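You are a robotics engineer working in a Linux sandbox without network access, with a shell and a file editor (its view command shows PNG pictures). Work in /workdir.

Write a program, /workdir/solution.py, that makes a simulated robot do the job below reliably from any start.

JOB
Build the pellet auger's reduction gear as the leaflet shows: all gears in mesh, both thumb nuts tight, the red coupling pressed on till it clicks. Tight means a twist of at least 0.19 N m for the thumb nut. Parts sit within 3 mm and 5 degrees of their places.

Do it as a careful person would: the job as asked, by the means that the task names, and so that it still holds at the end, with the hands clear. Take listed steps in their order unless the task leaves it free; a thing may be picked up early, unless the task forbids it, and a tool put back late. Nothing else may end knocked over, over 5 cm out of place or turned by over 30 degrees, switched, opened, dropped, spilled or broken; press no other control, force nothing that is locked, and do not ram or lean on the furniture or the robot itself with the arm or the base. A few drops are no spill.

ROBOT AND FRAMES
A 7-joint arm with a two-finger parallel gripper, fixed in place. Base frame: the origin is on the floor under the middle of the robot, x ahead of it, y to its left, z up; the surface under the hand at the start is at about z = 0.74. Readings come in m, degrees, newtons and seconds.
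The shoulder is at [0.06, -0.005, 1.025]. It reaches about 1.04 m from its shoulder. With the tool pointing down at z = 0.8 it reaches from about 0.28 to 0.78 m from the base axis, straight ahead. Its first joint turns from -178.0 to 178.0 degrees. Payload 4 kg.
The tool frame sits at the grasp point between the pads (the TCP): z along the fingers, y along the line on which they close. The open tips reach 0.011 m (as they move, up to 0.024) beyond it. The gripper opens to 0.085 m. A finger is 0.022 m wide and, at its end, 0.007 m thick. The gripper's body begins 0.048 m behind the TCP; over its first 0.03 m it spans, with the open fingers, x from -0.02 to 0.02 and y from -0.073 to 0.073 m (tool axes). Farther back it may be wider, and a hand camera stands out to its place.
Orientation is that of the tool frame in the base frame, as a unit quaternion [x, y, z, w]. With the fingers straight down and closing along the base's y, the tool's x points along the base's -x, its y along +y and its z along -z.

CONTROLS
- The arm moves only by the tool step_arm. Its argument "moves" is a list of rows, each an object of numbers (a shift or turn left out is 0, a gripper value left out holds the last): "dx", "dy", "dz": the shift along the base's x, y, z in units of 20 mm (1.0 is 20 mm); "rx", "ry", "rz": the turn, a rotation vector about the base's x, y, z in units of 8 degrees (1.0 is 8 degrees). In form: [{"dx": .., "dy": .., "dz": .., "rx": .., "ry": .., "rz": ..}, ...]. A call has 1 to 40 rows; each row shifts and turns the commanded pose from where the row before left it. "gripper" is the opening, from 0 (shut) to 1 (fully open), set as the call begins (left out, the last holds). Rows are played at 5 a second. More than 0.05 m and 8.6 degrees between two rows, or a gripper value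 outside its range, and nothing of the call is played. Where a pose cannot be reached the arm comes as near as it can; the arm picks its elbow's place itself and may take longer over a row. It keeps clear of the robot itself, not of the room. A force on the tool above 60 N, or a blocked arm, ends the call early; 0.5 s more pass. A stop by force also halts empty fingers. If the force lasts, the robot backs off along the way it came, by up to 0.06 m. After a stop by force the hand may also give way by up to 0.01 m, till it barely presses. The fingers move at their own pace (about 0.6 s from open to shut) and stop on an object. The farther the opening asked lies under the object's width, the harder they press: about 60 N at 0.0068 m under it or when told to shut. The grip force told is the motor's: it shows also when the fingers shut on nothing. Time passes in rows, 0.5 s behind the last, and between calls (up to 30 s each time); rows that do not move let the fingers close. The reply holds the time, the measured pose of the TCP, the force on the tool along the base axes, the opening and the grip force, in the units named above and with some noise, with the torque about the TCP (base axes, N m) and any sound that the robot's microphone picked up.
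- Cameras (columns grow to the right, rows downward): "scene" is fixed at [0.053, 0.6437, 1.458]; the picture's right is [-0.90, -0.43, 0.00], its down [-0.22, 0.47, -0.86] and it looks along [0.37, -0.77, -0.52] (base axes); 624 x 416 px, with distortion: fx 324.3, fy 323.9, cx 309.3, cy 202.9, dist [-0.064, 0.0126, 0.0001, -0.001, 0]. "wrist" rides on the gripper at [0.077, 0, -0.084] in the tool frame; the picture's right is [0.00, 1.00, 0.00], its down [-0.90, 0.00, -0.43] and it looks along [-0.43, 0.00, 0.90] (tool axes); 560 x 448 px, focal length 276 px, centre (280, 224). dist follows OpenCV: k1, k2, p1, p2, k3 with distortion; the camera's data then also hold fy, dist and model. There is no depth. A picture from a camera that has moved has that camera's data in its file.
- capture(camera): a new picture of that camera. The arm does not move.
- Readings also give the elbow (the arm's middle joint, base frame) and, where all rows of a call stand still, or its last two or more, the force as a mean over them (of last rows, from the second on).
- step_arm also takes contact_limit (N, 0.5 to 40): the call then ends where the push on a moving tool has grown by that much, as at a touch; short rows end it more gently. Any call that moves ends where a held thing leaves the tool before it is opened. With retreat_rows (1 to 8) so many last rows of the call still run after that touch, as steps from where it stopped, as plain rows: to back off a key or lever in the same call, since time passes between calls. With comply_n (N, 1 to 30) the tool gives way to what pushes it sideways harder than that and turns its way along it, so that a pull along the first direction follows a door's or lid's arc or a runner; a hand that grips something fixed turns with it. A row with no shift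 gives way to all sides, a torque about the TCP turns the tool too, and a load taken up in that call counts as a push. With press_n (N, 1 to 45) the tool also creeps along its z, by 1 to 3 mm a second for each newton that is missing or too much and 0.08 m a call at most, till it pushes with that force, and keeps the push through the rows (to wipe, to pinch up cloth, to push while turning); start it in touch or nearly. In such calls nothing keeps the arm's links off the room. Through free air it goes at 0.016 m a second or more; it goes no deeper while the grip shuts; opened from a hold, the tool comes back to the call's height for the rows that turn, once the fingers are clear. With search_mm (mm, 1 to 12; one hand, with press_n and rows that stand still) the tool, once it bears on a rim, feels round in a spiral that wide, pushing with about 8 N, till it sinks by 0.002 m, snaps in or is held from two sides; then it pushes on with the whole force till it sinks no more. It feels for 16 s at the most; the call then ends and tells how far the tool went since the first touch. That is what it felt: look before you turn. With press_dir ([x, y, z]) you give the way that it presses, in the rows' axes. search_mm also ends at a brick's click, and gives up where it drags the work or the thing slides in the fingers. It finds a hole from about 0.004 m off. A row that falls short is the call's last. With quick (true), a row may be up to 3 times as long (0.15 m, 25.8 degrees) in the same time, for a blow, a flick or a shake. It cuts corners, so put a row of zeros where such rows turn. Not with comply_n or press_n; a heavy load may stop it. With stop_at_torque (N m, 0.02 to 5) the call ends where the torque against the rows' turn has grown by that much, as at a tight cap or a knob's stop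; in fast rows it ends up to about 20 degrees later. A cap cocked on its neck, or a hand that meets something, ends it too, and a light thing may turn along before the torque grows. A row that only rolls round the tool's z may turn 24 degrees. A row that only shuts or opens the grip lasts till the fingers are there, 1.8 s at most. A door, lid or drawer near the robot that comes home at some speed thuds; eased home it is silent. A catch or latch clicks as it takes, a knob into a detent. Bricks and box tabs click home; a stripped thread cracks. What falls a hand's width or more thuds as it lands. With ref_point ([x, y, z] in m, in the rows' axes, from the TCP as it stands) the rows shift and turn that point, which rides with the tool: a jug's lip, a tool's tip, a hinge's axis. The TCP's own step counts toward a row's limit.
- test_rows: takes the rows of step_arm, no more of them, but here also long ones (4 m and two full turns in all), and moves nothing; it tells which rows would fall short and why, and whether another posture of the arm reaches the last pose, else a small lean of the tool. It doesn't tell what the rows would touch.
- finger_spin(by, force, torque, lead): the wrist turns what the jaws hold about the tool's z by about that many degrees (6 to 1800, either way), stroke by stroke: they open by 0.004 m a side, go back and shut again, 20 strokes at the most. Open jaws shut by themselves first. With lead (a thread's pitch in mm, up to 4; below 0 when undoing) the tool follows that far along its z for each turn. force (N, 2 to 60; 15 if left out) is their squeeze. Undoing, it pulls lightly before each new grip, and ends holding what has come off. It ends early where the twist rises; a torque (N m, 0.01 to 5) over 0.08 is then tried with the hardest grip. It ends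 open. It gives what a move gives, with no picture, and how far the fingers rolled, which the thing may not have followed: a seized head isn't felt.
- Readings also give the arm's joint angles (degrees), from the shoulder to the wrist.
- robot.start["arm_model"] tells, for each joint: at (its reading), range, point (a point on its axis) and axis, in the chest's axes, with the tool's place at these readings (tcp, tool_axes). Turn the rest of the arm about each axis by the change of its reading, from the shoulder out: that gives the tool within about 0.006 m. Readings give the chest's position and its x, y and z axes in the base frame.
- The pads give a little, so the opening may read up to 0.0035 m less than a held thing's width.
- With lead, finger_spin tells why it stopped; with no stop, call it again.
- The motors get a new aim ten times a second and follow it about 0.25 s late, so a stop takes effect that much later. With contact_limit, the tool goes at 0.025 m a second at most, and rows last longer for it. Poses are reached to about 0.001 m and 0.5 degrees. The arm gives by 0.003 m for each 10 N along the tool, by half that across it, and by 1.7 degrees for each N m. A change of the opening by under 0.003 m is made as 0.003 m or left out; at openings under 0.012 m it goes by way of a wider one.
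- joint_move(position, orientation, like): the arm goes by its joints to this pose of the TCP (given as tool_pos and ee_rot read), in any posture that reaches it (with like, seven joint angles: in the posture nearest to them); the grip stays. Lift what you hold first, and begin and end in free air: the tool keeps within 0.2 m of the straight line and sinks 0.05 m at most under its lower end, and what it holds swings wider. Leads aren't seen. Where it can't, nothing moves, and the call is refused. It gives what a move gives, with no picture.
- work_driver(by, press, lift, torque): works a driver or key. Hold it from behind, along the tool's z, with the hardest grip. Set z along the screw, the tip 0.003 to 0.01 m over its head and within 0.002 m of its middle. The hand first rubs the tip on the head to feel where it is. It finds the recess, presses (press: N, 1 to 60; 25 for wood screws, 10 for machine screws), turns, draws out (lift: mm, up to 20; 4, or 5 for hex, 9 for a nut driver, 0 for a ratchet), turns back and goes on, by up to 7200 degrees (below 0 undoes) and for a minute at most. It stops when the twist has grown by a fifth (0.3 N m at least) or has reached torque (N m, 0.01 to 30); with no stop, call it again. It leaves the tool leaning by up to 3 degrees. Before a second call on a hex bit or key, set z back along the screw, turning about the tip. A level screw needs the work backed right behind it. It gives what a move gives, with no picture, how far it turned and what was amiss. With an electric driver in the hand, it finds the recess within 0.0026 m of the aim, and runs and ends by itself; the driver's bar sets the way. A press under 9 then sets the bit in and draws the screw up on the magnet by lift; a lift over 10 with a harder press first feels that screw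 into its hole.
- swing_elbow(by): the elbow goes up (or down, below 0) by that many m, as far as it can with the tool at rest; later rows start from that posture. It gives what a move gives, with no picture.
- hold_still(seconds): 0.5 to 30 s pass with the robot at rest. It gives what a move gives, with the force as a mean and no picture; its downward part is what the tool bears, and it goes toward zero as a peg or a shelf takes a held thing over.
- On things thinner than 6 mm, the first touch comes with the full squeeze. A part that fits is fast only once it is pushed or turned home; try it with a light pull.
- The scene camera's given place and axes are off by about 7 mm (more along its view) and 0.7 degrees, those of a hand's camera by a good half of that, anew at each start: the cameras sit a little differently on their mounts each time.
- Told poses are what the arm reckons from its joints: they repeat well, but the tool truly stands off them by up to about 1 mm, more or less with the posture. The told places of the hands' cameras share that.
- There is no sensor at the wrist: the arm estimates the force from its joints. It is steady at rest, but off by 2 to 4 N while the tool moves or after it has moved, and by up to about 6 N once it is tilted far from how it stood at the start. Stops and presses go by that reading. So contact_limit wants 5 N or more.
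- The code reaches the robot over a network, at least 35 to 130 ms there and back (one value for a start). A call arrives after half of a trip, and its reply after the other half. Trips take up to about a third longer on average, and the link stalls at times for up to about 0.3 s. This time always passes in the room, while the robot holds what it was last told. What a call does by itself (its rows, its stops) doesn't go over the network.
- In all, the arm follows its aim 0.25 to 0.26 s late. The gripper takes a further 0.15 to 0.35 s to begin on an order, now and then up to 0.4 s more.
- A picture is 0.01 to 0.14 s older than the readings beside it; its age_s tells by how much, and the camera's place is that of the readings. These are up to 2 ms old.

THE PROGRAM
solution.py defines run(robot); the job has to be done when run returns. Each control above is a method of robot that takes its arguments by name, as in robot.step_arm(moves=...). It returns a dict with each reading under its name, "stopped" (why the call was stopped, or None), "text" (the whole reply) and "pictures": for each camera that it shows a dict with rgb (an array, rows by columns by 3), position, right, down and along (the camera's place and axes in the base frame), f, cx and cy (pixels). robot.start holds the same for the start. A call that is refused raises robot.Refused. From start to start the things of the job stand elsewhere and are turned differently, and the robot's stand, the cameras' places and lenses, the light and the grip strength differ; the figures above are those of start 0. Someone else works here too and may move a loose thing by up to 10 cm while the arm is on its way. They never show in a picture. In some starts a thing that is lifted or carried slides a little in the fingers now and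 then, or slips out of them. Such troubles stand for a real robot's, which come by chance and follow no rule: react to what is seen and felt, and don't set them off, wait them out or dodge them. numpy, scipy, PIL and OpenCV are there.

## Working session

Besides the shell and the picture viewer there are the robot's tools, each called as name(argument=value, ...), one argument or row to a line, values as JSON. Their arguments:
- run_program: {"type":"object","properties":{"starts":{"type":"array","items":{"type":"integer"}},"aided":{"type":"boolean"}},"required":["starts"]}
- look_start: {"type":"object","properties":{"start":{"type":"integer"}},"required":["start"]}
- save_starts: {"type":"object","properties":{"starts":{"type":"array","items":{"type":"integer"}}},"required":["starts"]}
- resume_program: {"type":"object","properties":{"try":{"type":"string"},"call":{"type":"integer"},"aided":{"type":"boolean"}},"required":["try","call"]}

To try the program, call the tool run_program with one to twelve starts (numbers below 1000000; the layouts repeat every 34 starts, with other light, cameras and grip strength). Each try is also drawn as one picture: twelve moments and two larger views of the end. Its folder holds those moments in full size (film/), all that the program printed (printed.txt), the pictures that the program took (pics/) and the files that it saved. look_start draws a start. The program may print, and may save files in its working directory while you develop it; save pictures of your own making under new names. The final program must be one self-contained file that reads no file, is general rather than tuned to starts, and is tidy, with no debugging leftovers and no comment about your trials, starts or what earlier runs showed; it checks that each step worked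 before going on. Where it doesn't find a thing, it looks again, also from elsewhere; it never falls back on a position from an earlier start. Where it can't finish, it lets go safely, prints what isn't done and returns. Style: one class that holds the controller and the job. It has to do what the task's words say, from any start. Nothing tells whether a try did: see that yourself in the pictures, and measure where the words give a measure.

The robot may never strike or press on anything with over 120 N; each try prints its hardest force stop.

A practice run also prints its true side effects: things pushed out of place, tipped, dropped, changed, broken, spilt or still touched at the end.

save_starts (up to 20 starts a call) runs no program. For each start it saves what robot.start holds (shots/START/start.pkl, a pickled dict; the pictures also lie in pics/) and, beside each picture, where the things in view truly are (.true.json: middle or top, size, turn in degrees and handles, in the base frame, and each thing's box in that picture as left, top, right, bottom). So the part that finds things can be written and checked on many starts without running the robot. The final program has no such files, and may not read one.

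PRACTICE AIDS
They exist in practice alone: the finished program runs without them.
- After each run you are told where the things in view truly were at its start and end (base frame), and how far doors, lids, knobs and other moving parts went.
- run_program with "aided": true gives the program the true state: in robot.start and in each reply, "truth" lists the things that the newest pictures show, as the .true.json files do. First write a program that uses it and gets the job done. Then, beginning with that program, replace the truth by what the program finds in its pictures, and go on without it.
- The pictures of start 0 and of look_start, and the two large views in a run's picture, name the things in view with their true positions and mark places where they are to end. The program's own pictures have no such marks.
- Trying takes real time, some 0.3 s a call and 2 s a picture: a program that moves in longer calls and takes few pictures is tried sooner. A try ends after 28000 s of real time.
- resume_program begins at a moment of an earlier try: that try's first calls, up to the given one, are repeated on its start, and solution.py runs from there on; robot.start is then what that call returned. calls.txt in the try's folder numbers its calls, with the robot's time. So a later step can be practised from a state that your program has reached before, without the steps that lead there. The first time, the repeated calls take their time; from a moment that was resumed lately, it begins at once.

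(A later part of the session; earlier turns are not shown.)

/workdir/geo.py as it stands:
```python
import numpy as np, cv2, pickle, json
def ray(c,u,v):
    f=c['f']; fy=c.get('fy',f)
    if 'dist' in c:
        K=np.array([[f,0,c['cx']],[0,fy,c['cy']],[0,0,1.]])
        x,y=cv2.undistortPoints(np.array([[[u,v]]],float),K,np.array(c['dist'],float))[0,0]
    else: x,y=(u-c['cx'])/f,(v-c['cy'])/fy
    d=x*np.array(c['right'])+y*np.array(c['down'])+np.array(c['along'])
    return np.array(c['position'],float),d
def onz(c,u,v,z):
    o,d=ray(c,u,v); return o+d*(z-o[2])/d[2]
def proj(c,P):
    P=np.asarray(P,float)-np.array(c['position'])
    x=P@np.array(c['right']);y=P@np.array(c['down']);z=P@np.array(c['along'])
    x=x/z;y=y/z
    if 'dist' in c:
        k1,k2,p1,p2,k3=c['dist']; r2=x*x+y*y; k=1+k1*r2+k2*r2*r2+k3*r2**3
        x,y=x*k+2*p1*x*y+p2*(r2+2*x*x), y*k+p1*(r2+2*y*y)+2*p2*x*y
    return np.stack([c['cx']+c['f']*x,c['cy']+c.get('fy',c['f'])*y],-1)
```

```bash
cd /workdir; ls -R runs/004_start2 | head -60; cat runs/004_start2/calls.txt; head -50 runs/004_start2/printed.txt
```

```text
runs/004_start2:
calls.txt
film
film.png
log.pkl
pics
printed.txt
solution.py

runs/004_start2/film:
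00_0s.png
01_0s.png
02_15s.png
03_15s.png
04_20s.png
05_20s.png
06_25s.png
07_25s.png
08_32s.png
09_32s.png
10_34s.png
11_34s.png

runs/004_start2/pics:
000_scene.json
000_scene.png
000_wrist.json
000_wrist.png
004_wrist.json
004_wrist.png
006_wrist.json
006_wrist.png
008_wrist.json
008_wrist.png
011_wrist.json
011_wrist.png
014_wrist.json
014_wrist.png
016_wrist.json
016_wrist.png
018_wrist.json
018_wrist.png
021_wrist.json
021_wrist.png
023_wrist.json
023_wrist.png
025_wrist.json
025_wrist.png
1 1.3 s step_arm
2 15.2 s joint_move
3 15.3 s capture
4 17.9 s joint_move
5 17.9 s capture
6 20.2 s joint_move
7 20.3 s capture
8 22.0 s joint_move
9 22.0 s capture
10 25.3 s joint_move
11 25.3 s capture
12 28.1 s joint_move
13 28.1 s capture
14 29.9 s joint_move
15 29.9 s capture
16 31.8 s joint_move
17 31.9 s capture
18 32.8 s joint_move
19 32.9 s capture
20 34.4 s joint_move
21 34.5 s capture
[-0.83782658  0.10772056  0.53520362] 0.42345719972625334 0.2959549758347393
time: 1.3
tool_pos: [0.4423, -0.1249, 1.0629]
ee_rot: [0.001, 1.0, 0.0, 0.0]
ft_force: [-0.3, -0.5, 0.2]
torque: [0.02, 0.06, 0.12]
gripper_width: 0.0851
finger_force: 0.1
joint angles: [7.7, 13.8, 33.7, 89.5, -7.7, 79.1, -153.4]
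elbow: [0.163, 0.0081, 1.4328]
joints allow a turn about the tool's z of: [20.0, -340.0]
chest position: [0.0001, 0.0, 1.0248]
chest axes: [[1.0, 0.0, 0.0], [0.0, 1.0, 0.0], [0.0, 0.0, 1.0]] dict_keys(['stopped', 'text', 'time', 'tool_pos', 'ee_rot', 'ft_force', 'torque', 'gripper_width', 'finger_force', 'joint angles', 'elbow', "joints allow a turn about the tool's z of", 'chest position', 'chest axes', 'truth', 'pictures']) dict_keys([])
time: 15.2
tool_pos: [0.5821, 0.1903, 0.8925]
ee_rot: [0.746, -0.05, 0.663, 0.042]
ft_force: [3.9, 0.0, -0.7]
torque: [-0.22, -0.08, -0.03]
gripper_width: 0.0851
finger_force: 0.1
joint angles: [93.3, 89.3, 68.6, 130.4, 152.1, 32.3, 110.5]
elbow: [0.0461, 0.4211, 1.0244]
chest position: [0.0001, 0.0, 1.0248]
chest axes: [[1.0, 0.0, 0.0], [0.0, 1.0, 0.0], [0.0, 0.0, 1.0]]
taken
time: 17.9
tool_pos: [0.7927, 0.2698, 0.8964]
ee_rot: [0.748, -0.049, 0.661, 0.041]
ft_force: [1.4, -0.7, -0.6]
torque: [-0.39, -0.13, 0.11]
gripper_width: 0.0851
finger_force: 0.0
joint angles: [72.6, 91.5, 77.7, 89.3, 150.7, 10.9, 119.3]
elbow: [0.1962, 0.398, 1.0071]
chest position: [0.0001, 0.0, 1.0248]
chest axes: [[1.0, 0.0, 0.0], [0.0, 1.0, 0.0], [0.0, 0.0, 1.0]]
taken
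time: 20.2
tool_pos: [0.7786, 0.1647, 0.8968]
ee_rot: [0.747, -0.049, 0.662, 0.041]
ft_force: [2.1, -0.1, -0.9]
torque: [-0.19, 0.02, 0.05]
gripper_width: 0.0851
finger_force: 0.0
joint angles: [60.4, 76.0, 56.3, 103.3, 147.5, 38.8, 141.1]
elbow: [0.269, 0.352, 1.1211]
chest position: [0.0001, 0.0, 1.0248]
chest axes: [[1.0, 0.0, 0.0], [0.0, 1.0, 0.0], [0.0, 0.0, 1.0]]
taken
time: 22.0
```

```bash
cd /workdir; python3 -c "
from PIL import Image
import glob
fs=sorted(glob.glob('runs/004_start2/pics/*_wrist.png'))[1:]
for k,f in enumerate(fs):
    im=Image.open(f).crop((0,0,560,400)); im.resize((1680,1200),Image.LANCZOS).save(f'tmp/l{k}.png')
"
```

```text
(no output)
```

View /workdir/tmp/l1.png

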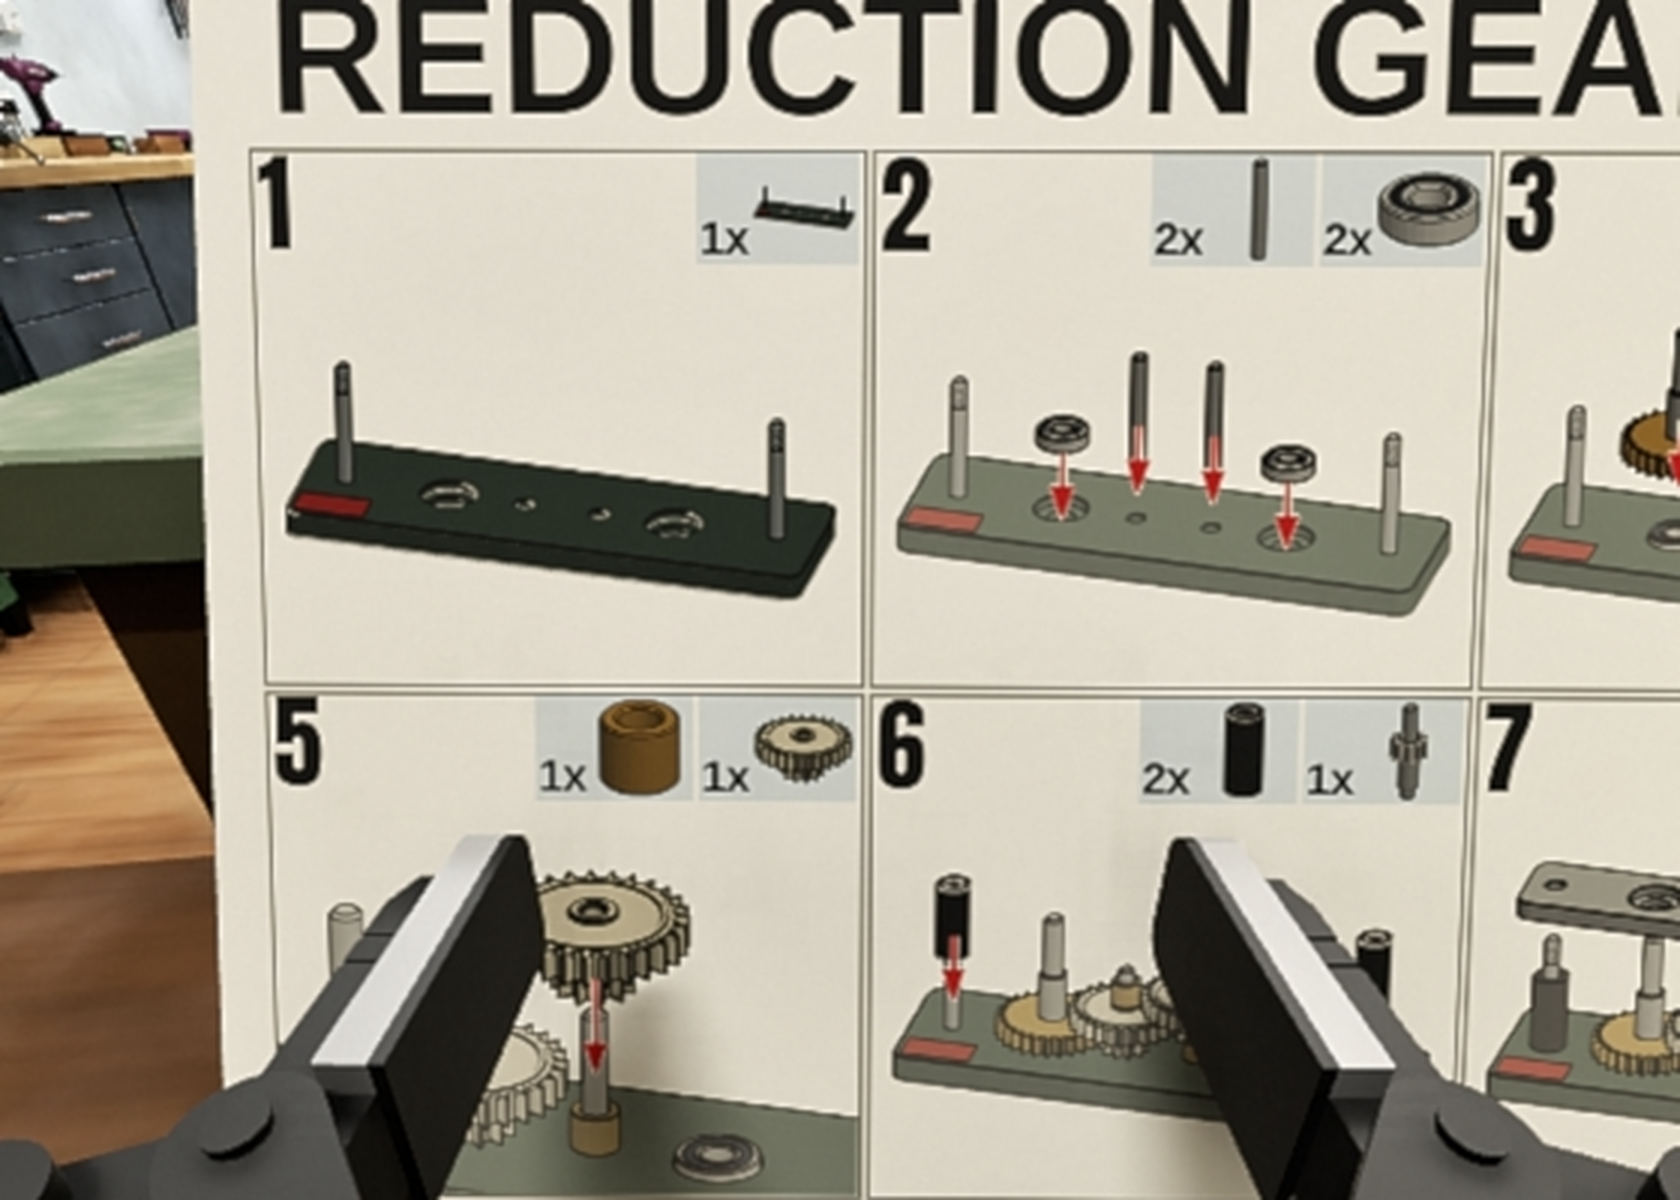

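View /workdir/tmp/l3.png

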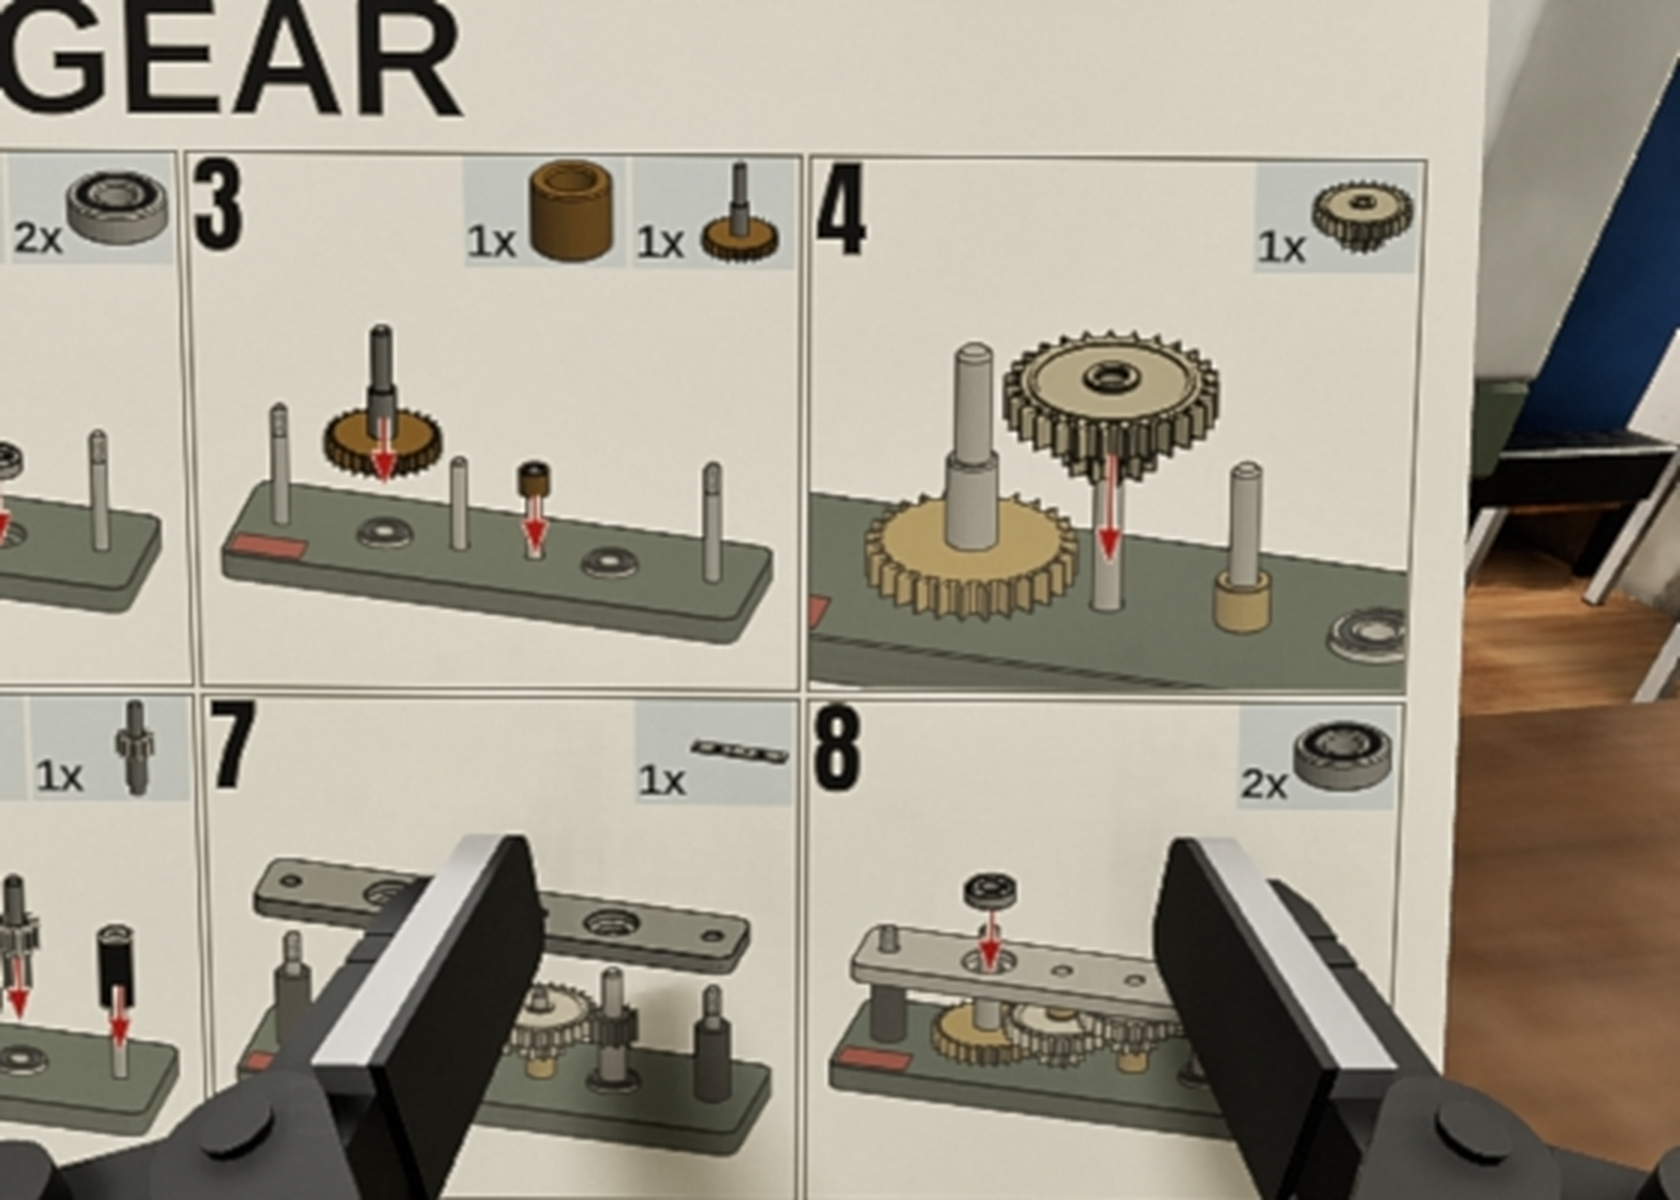

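View /workdir/tmp/l5.png

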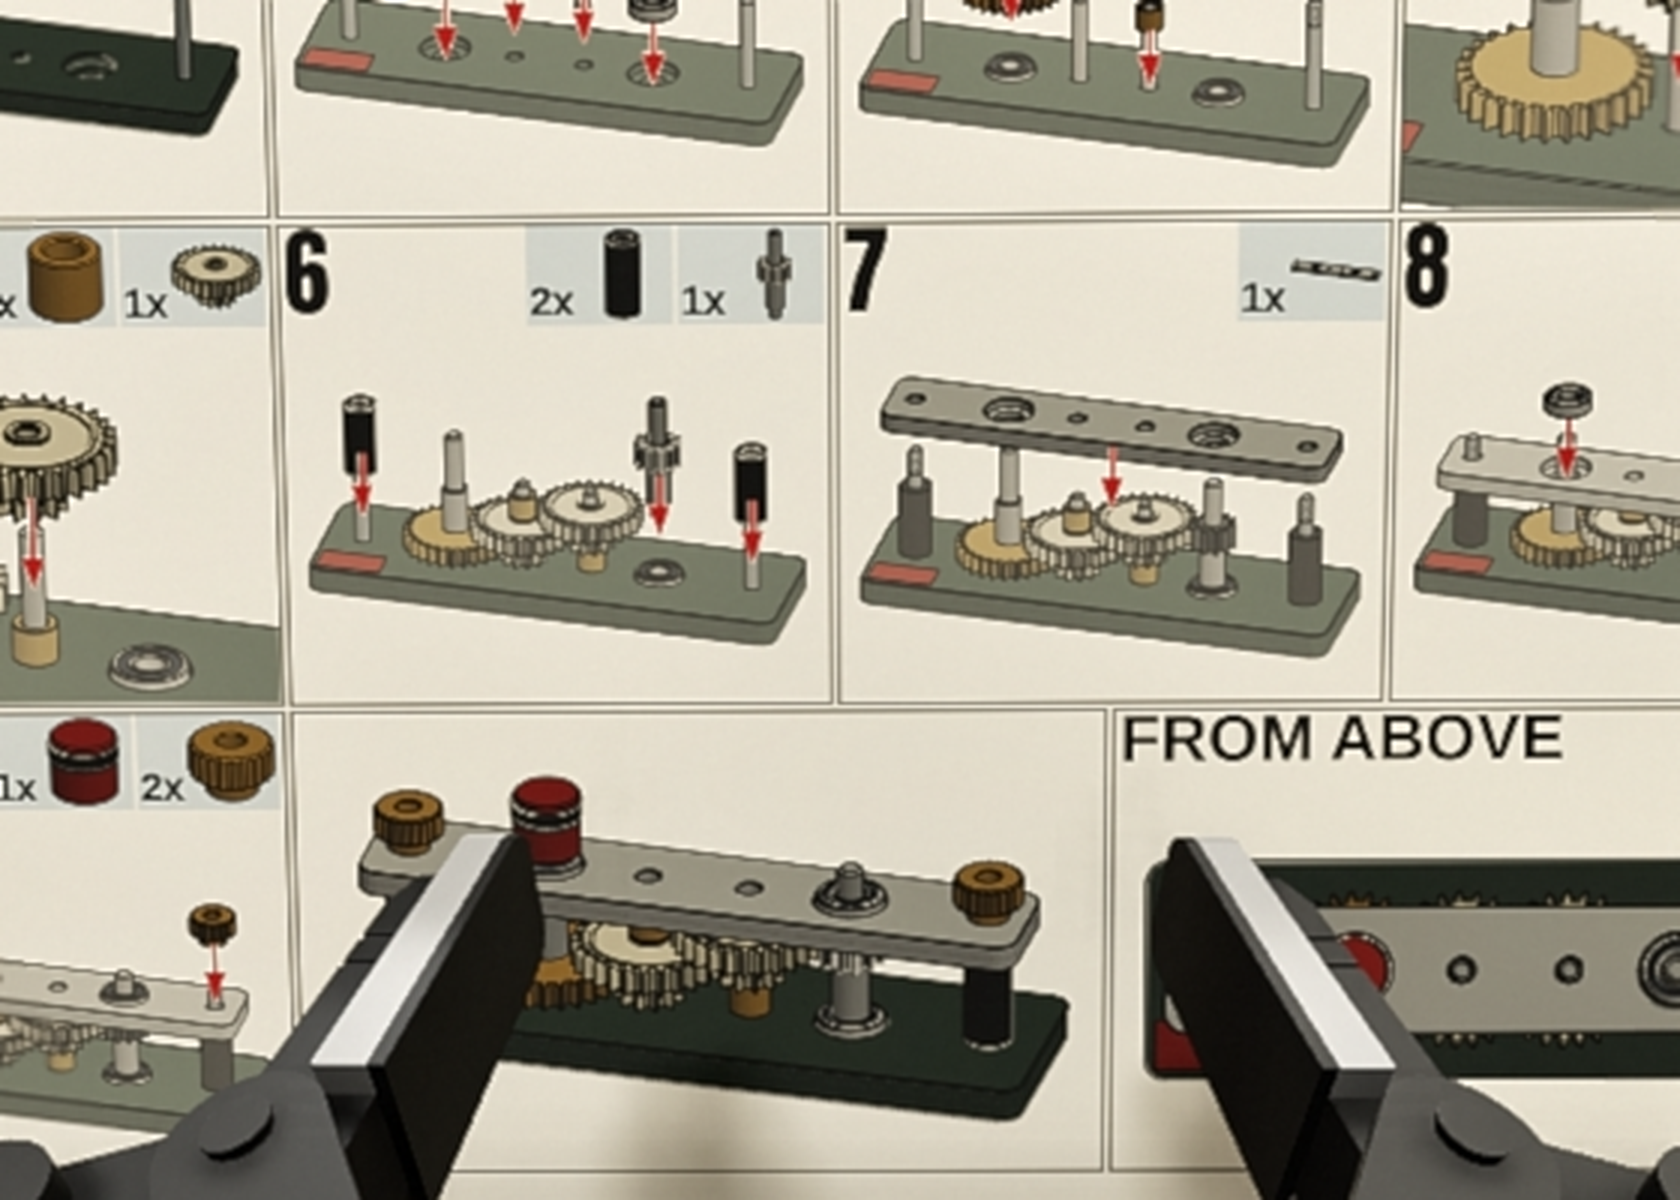

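View /workdir/tmp/l4.png

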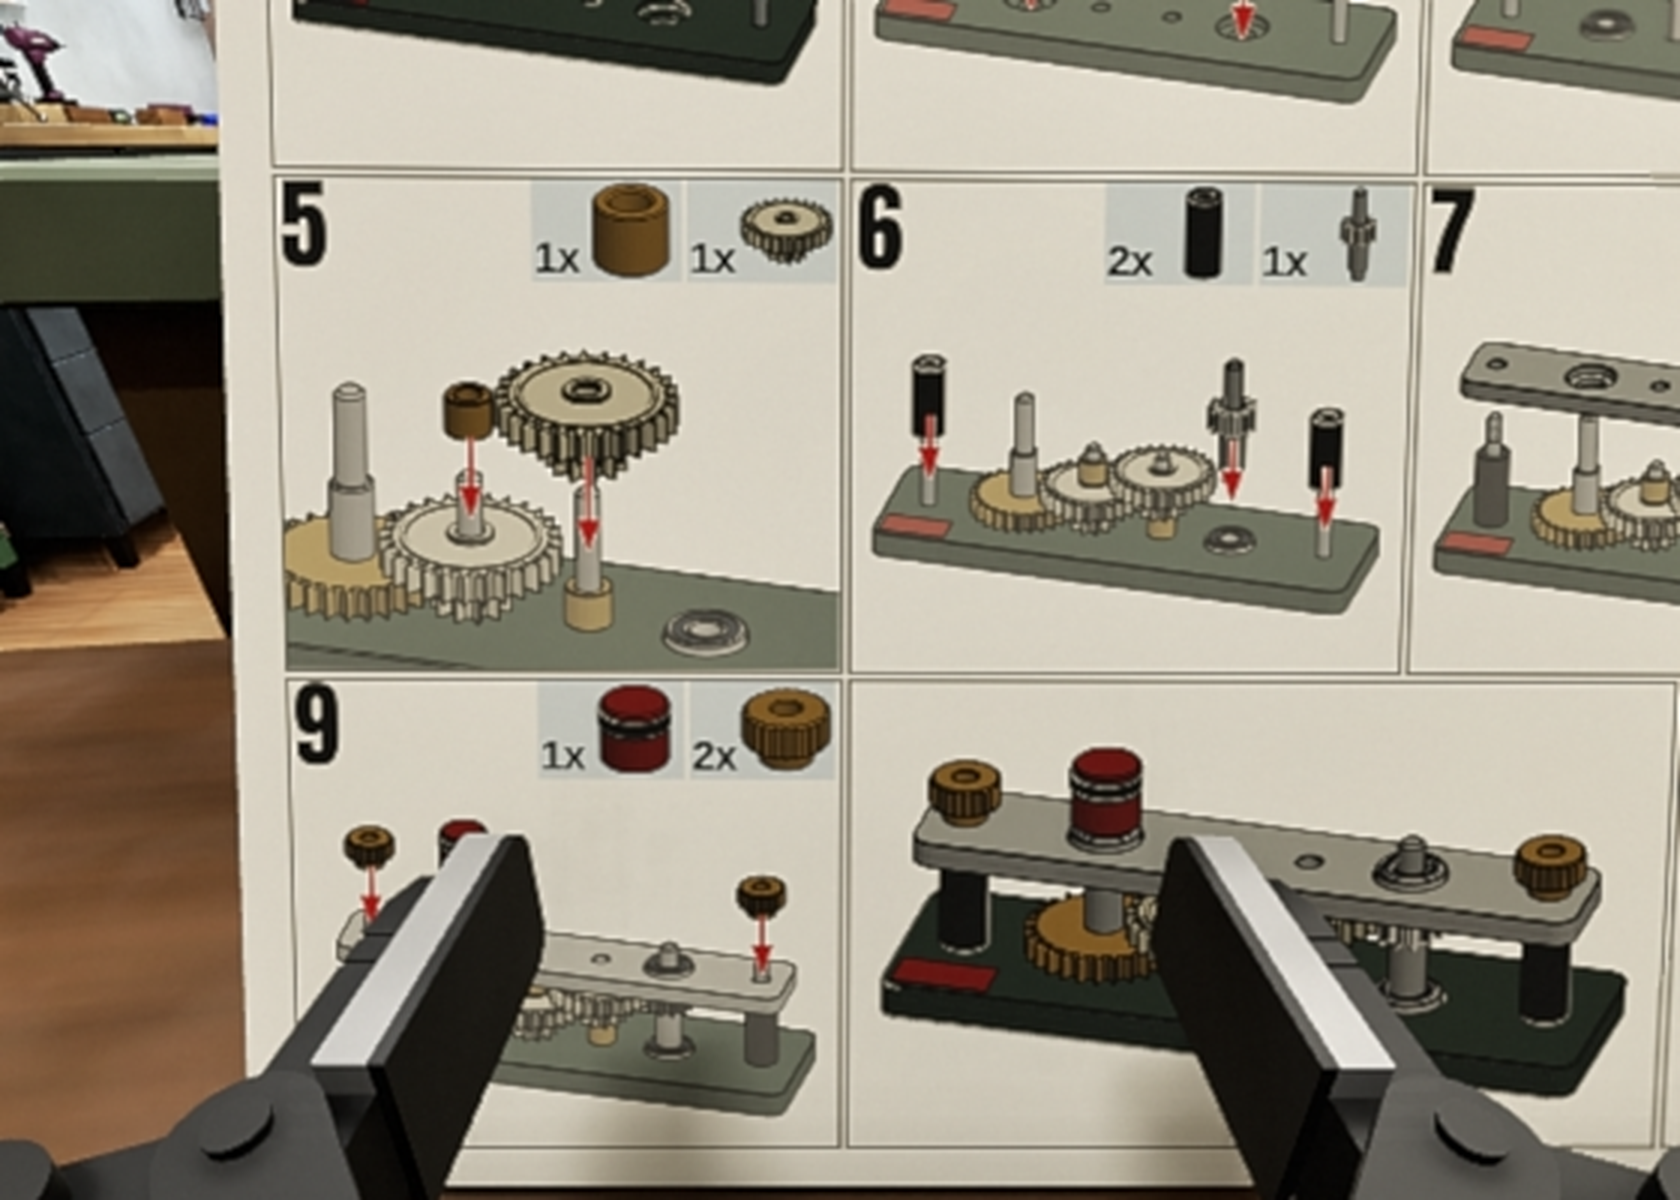

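```bash
cd /workdir; python3 -c "
import json,pickle,collections
import numpy as np
seen=collections.defaultdict(list)
for i in range(34):
    al=[]
    for cam in ('scene','wrist'):
      for x in json.load(open(f'shots/{i}/pics/000_{cam}.true.json'))['things']:
        if not any(y['centre']==x['centre'] for y in al): al.append(x)
    s=''
    for x in al:
        seen[x['name']].append(x)
        if x['tilt']>0: s+=f\" {x['name']}:{x['tilt']}@{x['centre'][2]};\"
    b=[x for x in al if x['name']=='gear base'][0]
    rs=[np.hypot(*x['centre'][:2]) for x in al]
    print(i,len(al),b['centre'][:2],b['yaw'],'r %.2f-%.2f'%(min(rs),max(rs)),s)
for k,v in seen.items(): print(k,len(v),set(tuple(x['size']) for x in v),collections.Counter((x['centre'][2],x['tilt']>0) for x in v))
"
```

```text
0 16 [0.509, -0.117] 64.0 r 0.33-0.70  sealed bearing:50@0.752; double gear:42@0.758;
1 16 [0.489, 0.482] -23.0 r 0.36-0.79  sealed bearing:39@0.751;
2 16 [0.535, 0.096] -92.0 r 0.36-0.70  sealed bearing:49@0.752; motor pinion:90@0.753;
3 16 [0.436, 0.412] 126.0 r 0.34-0.79  sealed bearing:46@0.752; short spacer:90@0.747;
4 16 [0.486, 0.341] -45.0 r 0.39-0.87 
5 16 [0.407, 0.478] 111.0 r 0.37-0.83  sealed bearing:44@0.751; sealed bearing:46@0.752; brass gear wheel:21@0.789;
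6 16 [0.406, 0.463] -39.0 r 0.36-0.86 
7 16 [0.442, 0.4] -45.0 r 0.40-0.84 
8 16 [0.682, 0.059] -90.0 r 0.47-0.87  brass gear wheel:21@0.777;
9 16 [0.481, 0.329] -45.0 r 0.37-0.80  brass gear wheel:47@0.781;
10 16 [0.521, 0.314] 136.0 r 0.43-0.86  brass gear wheel:5@0.778;
11 16 [0.408, 0.315] -46.0 r 0.32-0.86  sealed bearing:47@0.752; brass gear wheel:21@0.777;
12 16 [0.495, 0.02] -90.0 r 0.33-0.73  double gear:43@0.758; brass gear wheel:47@0.781;
13 16 [0.565, 0.028] 99.0 r 0.41-0.81 
14 16 [0.476, 0.333] 27.0 r 0.44-0.88  sealed bearing:50@0.752;
15 16 [0.49, -0.115] -84.0 r 0.33-0.76 
16 16 [0.371, 0.373] 137.0 r 0.35-0.74  long spacer:90@0.749;
17 16 [0.502, 0.343] -78.0 r 0.36-0.83  sealed bearing:42@0.751;
18 16 [0.595, -0.08] -90.0 r 0.43-0.88  sealed bearing:36@0.75;
19 16 [0.371, 0.466] -47.0 r 0.43-0.81 
20 16 [0.558, 0.474] -54.0 r 0.47-0.83 
21 16 [0.465, 0.368] -43.0 r 0.40-0.84  drive coupling:180@0.752;
22 16 [0.487, 0.183] 82.0 r 0.28-0.86 
23 16 [0.564, -0.006] 86.0 r 0.33-0.69  sealed bearing:42@0.751; brass gear wheel:8@0.778;
24 16 [0.491, -0.148] -75.0 r 0.28-0.84  bearing plate:17@0.751;
25 16 [0.338, 0.43] -45.0 r 0.37-0.75 
26 16 [0.423, 0.345] -48.0 r 0.34-0.69 
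27 16 [0.438, 0.318] -40.0 r 0.39-0.84  brass gear wheel:21@0.777;
28 16 [0.468, 0.443] -173.0 r 0.45-0.85  sealed bearing:50@0.752; sealed bearing:38@0.751; brass gear wheel:21@0.777;
29 16 [0.484, -0.137] 102.0 r 0.31-0.82  long spacer:90@0.749;
30 16 [0.472, 0.504] -40.0 r 0.37-0.87  long spacer:90@0.749;
31 16 [0.461, -0.002] -92.0 r 0.31-0.64 
32 16 [0.532, 0.028] 5.0 r 0.34-0.76  double gear:42@0.758;
33 16 [0.496, 0.373] 49.0 r 0.39-0.77  short spacer:90@0.747; sealed bearing:53@0.752; brass gear wheel:21@0.777;
gear base 34 {(0.264, 0.08, 0.079)} Counter({(0.779, False): 34})
sealed bearing 133 {(0.026, 0.026, 0.008)} Counter({(0.744, False): 83, (0.756, False): 31, (0.752, True): 8, (0.751, True): 5, (0.754, False): 5, (0.75, True): 1})
axle pin 63 {(0.008, 0.008, 0.057)} Counter({(0.78, False): 63})
double gear 68 {(0.057, 0.058, 0.027)} Counter({(0.753, False): 40, (0.765, False): 23, (0.758, True): 3, (0.764, False): 2})
short spacer 60 {(0.015, 0.014, 0.013)} Counter({(0.746, False): 33, (0.758, False): 25, (0.747, True): 2})
long spacer 68 {(0.018, 0.017, 0.041)} Counter({(0.76, False): 43, (0.772, False): 21, (0.749, True): 3, (0.771, False): 1})
brass gear wheel 34 {(0.057, 0.058, 0.077)} Counter({(0.778, False): 14, (0.79, False): 6, (0.777, True): 5, (0.788, False): 4, (0.781, True): 2, (0.778, True): 2, (0.789, True): 1})
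motor pinion 34 {(0.025, 0.025, 0.07)} Counter({(0.775, False): 23, (0.787, False): 8, (0.785, False): 2, (0.753, True): 1})
bearing plate 34 {(0.25, 0.046, 0.01)} Counter({(0.745, False): 33, (0.751, True): 1})
thumb nut 12 {(0.026, 0.026, 0.017)} Counter({(0.748, False): 8, (0.76, False): 4})
drive coupling 2 {(0.025, 0.025, 0.024)} Counter({(0.752, True): 1, (0.764, False): 1})
parts board 1 {(0.23, 0.28, 0.028)} Counter({(0.754, False): 1})
leaflet 1 {(0.42, 0.193, 0.265)} Counter({(0.873, False): 1})
```

```bash
cd /workdir
cat > dev.py <<'E'
import numpy as np, pickle
from scipy.spatial.transform import Rotation as Rot
CAMP=np.array([0.077,0,-0.084]); CAMR=np.array([[0,1,0],[-0.9025,0,-0.4305],[-0.4305,0,0.9025]]).T
DOWN=np.diag([-1.,1,-1])
def Rz(a): return Rot.from_euler('z',a,degrees=True).as_matrix()
def Ry(a): return Rot.from_euler('y',a,degrees=True).as_matrix()
def ori(yaw,tilt=0): return Rz(yaw)@Ry(-tilt)@DOWN   # tilt>0: fingers point away from the camera side
class Arm:
    def __init__(s,robot):
        s.robot=robot; s.log=[]; s.take(robot.start); s.cp=s.p.copy(); s.cR=s.R.copy(); s.log.append(robot.start); s.verbose=True
    def take(s,r):
        s.r=r; s.p=np.array(r['tool_pos']); s.R=Rot.from_quat(r['ee_rot']).as_matrix(); s.q=np.array(r['joint angles']); return r
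    def brief(s,tag=''):
        r=s.r
        ex=[l for l in r['text'].split('\n') if not l.startswith(('time','tool_pos','ee_rot','ft_force','torque','gripper_w','finger_f','joint ang','elbow','chest','joints allow','taken'))]
        print(tag,'t',r['time'],'p',r['tool_pos'],'e',np.round((s.p-s.cp)*1e3,1),np.round(Rot.from_matrix(s.R@s.cR.T).as_rotvec(degrees=True),1),'F',r['ft_force'],'T',r['torque'],'w',r['gripper_width'],r['finger_force'],'q7',s.q[6],' | '.join(ex))
    def rows(s,p,R,step=.04,ang=8.):
        d=np.array(p)-s.cp; w=Rot.from_matrix(R@s.cR.T).as_rotvec(degrees=True)
        n=max(1,int(np.ceil(max(np.linalg.norm(d)/step,np.linalg.norm(w)/ang))))
        return [dict(zip(('dx','dy','dz','rx','ry','rz'),map(float,np.r_[d/n/.02,w/n/8])))]*n
    def go(s,p=None,R=None,step=.04,ang=8.,tag='go',still=0,**kw):
        p=s.cp if p is None else np.array(p,float); R=s.cR if R is None else R
        rows=s.rows(p,R,step,ang)+[{'dz':0}]*still
        while rows:
            s.take(s.robot.step_arm(moves=rows[:40],**kw)); rows=rows[40:]
            if s.r['stopped']: break
        if s.r['stopped']: s.cp=s.p.copy(); s.cR=s.R.copy()
        else: s.cp=p.copy(); s.cR=R.copy()
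        if s.verbose: s.brief(tag)
        return s.r
    def jm(s,p,R,**kw):
        s.take(s.robot.joint_move(position=list(map(float,p)),orientation=Rot.from_matrix(R).as_quat().tolist(),**kw)); s.cp=np.array(p,float); s.cR=R.copy()
        if s.verbose: s.brief('jm')
    def grip(s,w,n=1):
        s.take(s.robot.step_arm(moves=[{'dz':0}]*n,gripper=float(np.clip(w/.085,0,1))))
        if s.verbose: s.brief('grip')
    def snap(s,cam='wrist',tag=''):
        r=s.take(s.robot.capture(camera=cam)); r['tag']=tag; s.log.append(r); return r
    def save(s): pickle.dump(s.log,open('log.pkl','wb'))
E
cat > solution.py <<'E'
import sys,os; sys.path.insert(0,'/workdir')
from dev import *
def run(robot):
    print(os.getcwd(), os.cpu_count())
    A=Arm(robot)
    try:
        A.go([.5,.1,.95],ori(0))
        print(A.r['text'])
        for w in (.085,.06,.04,.02,0.):
            A.grip(w); A.snap(tag='fingers')
        A.grip(.085)
        b=np.array([.535,.096,0])
        for yaw in (0,-45,-90,-135,-180,-225,-270):
            A.go(b+[0,0,.90],ori(yaw)); A.snap(tag='base')
        A.go(None,ori(-135)); A.go(None,ori(0))
        for c in ([.535,.15],[.535,.04],[.40,.12],[.40,.02],[.40,.25],[.36,.41],[.45,.53],[.52,.29],[.63,.19],[.64,.03],[.5,-.19],[.49,-.41]):
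            A.go([*A.cp[:2],.90]); A.go([c[0],c[1],.90])
            for yaw in (0,-90,-180):
                if c[0]>.6 and yaw==-180: continue
                R=ori(yaw); 
                A.go(np.array([*c,.85])+Rz(yaw)@[.02,0,0],R); A.snap(tag='part')
            A.go([*A.cp[:2],.90],ori(-90))
    finally: A.save()
E
```

```text
(no output)
```

run_program(
  starts=[2],
  aided=true,
)

```text
start 2: the program crashed; ended at 4 s after 3 calls; force stops 0; side effects: none; picture: runs/005_start2/film.png
truly, at the start (base frame, m): gear base middle [0.535, 0.096, 0.779], turned -92.0 degrees; sealed bearing middle [0.421, 0.025, 0.752], turned 124.0 degrees; sealed bearing middle [0.457, 0.268, 0.756], turned 50.0 degrees; axle pin middle [0.52, 0.287, 0.78], turned -90.0 degrees; double gear middle [0.451, 0.531, 0.753], turned -28.0 degrees; short spacer middle [0.627, 0.188, 0.746], turned -19.0 degrees; long spacer middle [0.407, 0.255, 0.772], turned -123.0 degrees; sealed bearing middle [0.373, 0.137, 0.754], turned 131.0 degrees; sealed bearing middle [0.348, -0.095, 0.744], turned 168.0 degrees; axle pin middle [0.509, -0.193, 0.78], turned -89.0 degrees; double gear middle [0.649, 0.035, 0.753], turned -42.0 degrees; short spacer middle [0.597, -0.106, 0.746], turned -64.0 degrees; long spacer middle [0.522, -0.395, 0.76], turned -9.0 degrees; brass gear wheel middle [0.336, 0.414, 0.778], turned 143.0 degrees; motor pinion middle [0.489, -0.422, 0.753], turned -177.0 degrees; bearing plate middle [0.395, 0.07, 0.745], turned -90.0 degrees
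truly, at the end (base frame, m): gear base middle [0.535, 0.096, 0.779], turned -92.0 degrees; sealed bearing middle [0.421, 0.025, 0.752], turned 124.0 degrees; sealed bearing middle [0.457, 0.268, 0.756], turned 50.0 degrees; axle pin middle [0.52, 0.287, 0.78], turned -90.0 degrees; double gear middle [0.451, 0.531, 0.753], turned -28.0 degrees; short spacer middle [0.627, 0.188, 0.746], turned -19.0 degrees; long spacer middle [0.407, 0.255, 0.772], turned -123.0 degrees; sealed bearing middle [0.373, 0.137, 0.754], turned 131.0 degrees; sealed bearing middle [0.348, -0.095, 0.744], turned 168.0 degrees; axle pin middle [0.509, -0.193, 0.78], turned -89.0 degrees; double gear middle [0.649, 0.035, 0.753], turned -42.0 degrees; short spacer middle [0.597, -0.106, 0.746], turned -64.0 degrees; brass gear wheel middle [0.336, 0.414, 0.778], turned 143.0 degrees; bearing plate middle [0.395, 0.07, 0.745], turned -90.0 degrees; thumb nut middle [0.355, 0.236, 0.748], turned -151.0 degrees; thumb nut middle [0.444, -0.075, 0.748], turned 78.0 degrees
/workdir/runs/005_start2 2
go t 2.7 p [0.5005, 0.0988, 0.9495] e [ 0.5 -1.2 -0.5] [ 0.   0.  -0.1] F [0.8, 0.3, 0.9] T [-0.16, 0.26, 0.14] w 0.0851 0.1 q7 -175.4 
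time: 2.7
tool_pos: [0.5005, 0.0988, 0.9495]
ee_rot: [0.001, 1.0, 0.0, 0.0]
ft_force: [0.8, 0.3, 0.9]
torque: [-0.16, 0.26, 0.14]
gripper_width: 0.0851
finger_force: 0.1
joint angles: [38.1, 27.2, 37.9, 94.7, -18.2, 64.3, -175.4]
elbow: [0.218, 0.1161, 1.3968]
joints allow a turn about the tool's z of: [40.0, -360.0]
chest position: [0.0001, 0.0, 1.0248]
chest axes: [[1.0, 0.0, 0.0], [0.0, 1.0, 0.0], [0.0, 0.0, 1.0]]
grip t 4.2 p [0.4999, 0.0997, 0.9497] e [-0.1 -0.3 -0.3] [ 0.   0.  -0.1] F [0.6, 0.0, 0.8] T [-0.07, 0.16, 0.09] w 0.0851 0.1 q7 -175.5 mean force: [0.69, 0.25, 0.97]
Traceback (most recent call last):
  File "solution.py", line 10, in run
    A.grip(w); A.snap(tag='fingers')
               ~~~~~~^^^^^^^^^^^^^^^
  File "/workdir/dev.py", line 38, in snap
    r=s.take(s.robot.capture(camera=cam)); r['tag']=tag; s.log.append(r); return r
  File "/workdir/dev.py", line 12, in take
    s.r=r; s.p=np.array(r['tool_pos']); s.R=Rot.from_quat(r['ee_rot']).as_matrix(); s.q=np.array(r['joint angles']); return r
                        ~^^^^^^^^^^^^
KeyError: 'tool_pos'
```

```bash
cd /workdir; sed -i "s/r=s.take(s.robot.capture(camera=cam)); r\['tag'\]=tag/r=dict(s.r); r.update(s.robot.capture(camera=cam)); r['tag']=tag/" dev.py
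python3 -c "
import pickle
L=pickle.load(open('runs/004_start2/log.pkl','rb'))
print(L[0].keys(), L[0]['text'])
"
cat > kin.py <<'E'
import numpy as np, pickle
from scipy.spatial.transform import Rotation as Rot
class Kin:
    def __init__(s,start):
        m=start['arm_model']; s.at=np.array(m['at']); s.pt=np.array(m['point'])+start['chest position']; s.ax=np.array(m['axis']); s.ax/=np.linalg.norm(s.ax,axis=1)[:,None]
        s.tcp=np.array(m['tcp'])+start['chest position']; s.R0=np.array(m['tool_axes']).T; s.rng=np.array(m['range'])
    def fk(s,q):
        R=np.eye(3);t=np.zeros(3);P=[];A=[]
        for i in range(7):
            P.append(R@s.pt[i]+t);A.append(R@s.ax[i])
            Ri=Rot.from_rotvec(s.ax[i]*np.radians(q[i]-s.at[i])).as_matrix()
            t=t+R@(s.pt[i]-Ri@s.pt[i]);R=R@Ri
        return R@s.tcp+t,R@s.R0,np.array(P),np.array(A)
E
python3 -c "
from kin import *
np.set_printoptions(precision=4,suppress=True)
d=pickle.load(open('shots/2/start.pkl','rb'));K=Kin(d)
for q in ([0,0,0,0,0,0,0],[0,30,0,90,0,60,0],[0,30,0,90,0,60,-90],[0,30,0,90,0,60,-175],[38.1, 27.2, 37.9, 94.7, -18.2, 64.3, -175.4]):
    p,R,P,A=K.fk(q);print(q,p,R.T,sep='\n')
print(K.fk([0]*7)[2:])
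for i in range(0,34,2):
    d=pickle.load(open(f'shots/{i}/start.pkl','rb'));print(d['joint angles'],d['tool_pos'],K.fk(d['joint angles'])[0]-d['tool_pos'])
"
```

```text
dict_keys(['stopped', 'text', 'taken', 'truth', 'pictures']) taken
[0, 0, 0, 0, 0, 0, 0]
[0.0601 0.0015 2.0694]
[[-1.     -0.      0.0001]
 [ 0.     -1.      0.0001]
 [ 0.0001  0.0001  1.    ]]
[0, 30, 0, 90, 0, 60, 0]
[0.5427 0.0015 0.9225]
[[ 1.      0.0001 -0.0001]
 [ 0.0001 -1.     -0.    ]
 [-0.0001  0.     -1.    ]]
[0, 30, 0, 90, 0, 60, -90]
[0.5428 0.0014 0.9225]
[[ 0.0001 -1.     -0.    ]
 [-1.     -0.0001  0.0001]
 [-0.0001  0.     -1.    ]]
[0, 30, 0, 90, 0, 60, -175]
[0.5427 0.0013 0.9225]
[[-0.9962 -0.0873  0.0001]
 [-0.0873  0.9962  0.0001]
 [-0.0001  0.     -1.    ]]
[38.1, 27.2, 37.9, 94.7, -18.2, 64.3, -175.4]
[0.5009 0.0992 0.95  ]
[[-1.      0.0014 -0.0015]
 [ 0.0014  1.      0.0008]
 [ 0.0015  0.0008 -1.    ]]
(array([[ 0.0601,  0.    ,  0.8964],
       [ 0.0601, -0.0053,  1.0248],
       [ 0.0601, -0.0117,  1.2352],
       [ 0.0601, -0.0054,  1.4455],
       [ 0.0601,  0.001 ,  1.654 ],
       [ 0.06  ,  0.0012,  1.7599],
       [ 0.0601,  0.0014,  1.9274]]), array([[ 0.    ,  0.    ,  1.    ],
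       [-0.    ,  1.    ,  0.    ],
       [ 0.    , -0.    , -1.    ],
       [-0.    ,  1.    , -0.    ],
       [-0.    , -0.0001, -1.    ],
       [-0.0001,  1.    , -0.0001],
       [-0.0001, -0.0001, -1.    ]]))
[-3.1, 13.7, 30.5, 87.4, -7.0, 80.9, -146.0] [0.4232, -0.1795, 1.0729] [-0.0003  0.0001 -0.0006]
[7.6, 14.5, 33.5, 92.4, -8.2, 75.6, -152.9] [0.4422, -0.1249, 1.0428] [ 0.0002  0.0003 -0.0002]
[126.0, -41.1, 80.3, 90.7, 40.7, 95.7, 136.1] [0.4508, 0.0067, 1.0728] [ 0.0002 -0.0003 -0.0002]
[49.0, 18.1, 0.7, 79.1, -0.3, 82.8, 131.8] [0.3519, 0.333, 1.0756] [ 0.0001 -0.0002  0.0002]
[5.5, 15.2, -30.7, 81.1, 7.7, 85.8, 144.1] [0.4173, 0.193, 1.1004] [ 0.0001  0.0002 -0.0004]
[12.9, 27.6, -27.9, 70.0, 12.6, 85.3, 140.9] [0.4875, 0.2402, 1.0655] [ 0.0007 -0.0007 -0.0002]
[38.6, 26.0, -1.8, 71.6, 0.8, 82.4, 139.7] [0.4411, 0.317, 1.0518] [-0.0004  0.0005  0.0003]
[-37.2, 23.2, -79.3, 85.9, 22.8, 89.6, 138.7] [0.4127, 0.1076, 1.1048] [ 0.0003 -0.0006 -0.0001]
[30.9, 16.4, -12.5, 95.1, 3.7, 68.9, 135.7] [0.3686, 0.2654, 1.0064] [ 0.0004 -0.      0.0002]
[3.2, 16.8, -35.3, 87.0, 9.8, 79.3, 140.9] [0.4138, 0.2003, 1.0622] [ 0.0001  0.     -0.0003]
[75.4, 19.8, -2.5, 87.0, 0.9, 73.2, 102.0] [0.1566, 0.4326, 1.0211] [ 0.0006 -0.0004 -0.0005]
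[6.3, 16.9, -33.9, 82.5, 9.4, 83.3, 139.8] [0.414, 0.2137, 1.0836] [ 0.0002 -0.0003  0.0004]
[128.0, -42.3, 86.7, 96.5, 42.2, 87.3, 135.1] [0.4598, 0.0137, 1.0209] [ 0.0001 -0.0005 -0.    ]
[122.9, -40.6, 80.9, 92.2, 40.2, 94.2, 138.8] [0.4479, -0.01, 1.0662] [-0.0004  0.0001 -0.    ]
[-36.9, 42.7, -72.2, 79.0, 40.3, 86.3, 147.5] [0.5408, -0.0031, 1.013] [ 0.0001  0.0003 -0.0002]
[94.4, 23.8, -11.9, 81.6, 4.9, 75.0, 73.4] [-0.0408, 0.4583, 1.0206] [-0.0001  0.     -0.0001]
[-4.1, 13.1, -40.6, 85.4, 8.5, 84.6, 143.4] [0.3983, 0.1782, 1.0979] [-0.      0.0003 -0.0003]
```

```bash
cd /workdir; python3 - <<'E'
s=open('dev.py').read()
s=s.replace("DOWN=np.diag([-1.,1,-1])","DOWN=np.diag([1.,-1,-1])").replace("# tilt>0: fingers point away from the camera side","# yaw: azimuth of camera side; tilt>0: fingers point to the camera side (camera rises)")
open('dev.py','w').write(s)
E
cat > solution.py <<'E'
import sys,os,time; sys.path.insert(0,'/workdir')
from dev import *
def run(robot):
    A=Arm(robot); t0=time.time()
    try:
        A.jm([.5,.1,1.0],ori(0),like=[10,20,0,90,0,70,0]); print(A.q)
        A.go([.5,.1,.95],ori(0))
        for w in (.085,.06,.04,.02,0.):
            A.grip(w); A.snap(tag='fingers')
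        A.grip(.085)
        b=np.array([.535,.096,0])
        for yaw in (0,45,90,135,-135,-90,-45):
            if yaw==-135: A.go(None,ori(0))
            A.go(b+[0,0,.90],ori(yaw)); A.snap(tag='base'); print(A.q)
        A.go(None,ori(0))
        for c in ([.535,.15],[.535,.04],[.40,.12],[.40,.02],[.40,.25],[.36,.41],[.45,.53],[.52,.29],[.63,.19],[.64,.03],[.5,-.19],[.49,-.41]):
            A.go([*A.cp[:2],.90]); A.go([c[0],c[1],.90],ori(0))
            for yaw in (-90,0,90):
                if c[0]>.6 and yaw==0: continue
                A.go(np.array([*c,.85])+Rz(yaw)@[-.0,0,0],ori(yaw)); A.snap(tag='part')
            print(A.q,time.time()-t0)
    finally: A.save()
E
```

```text
(no output)
```

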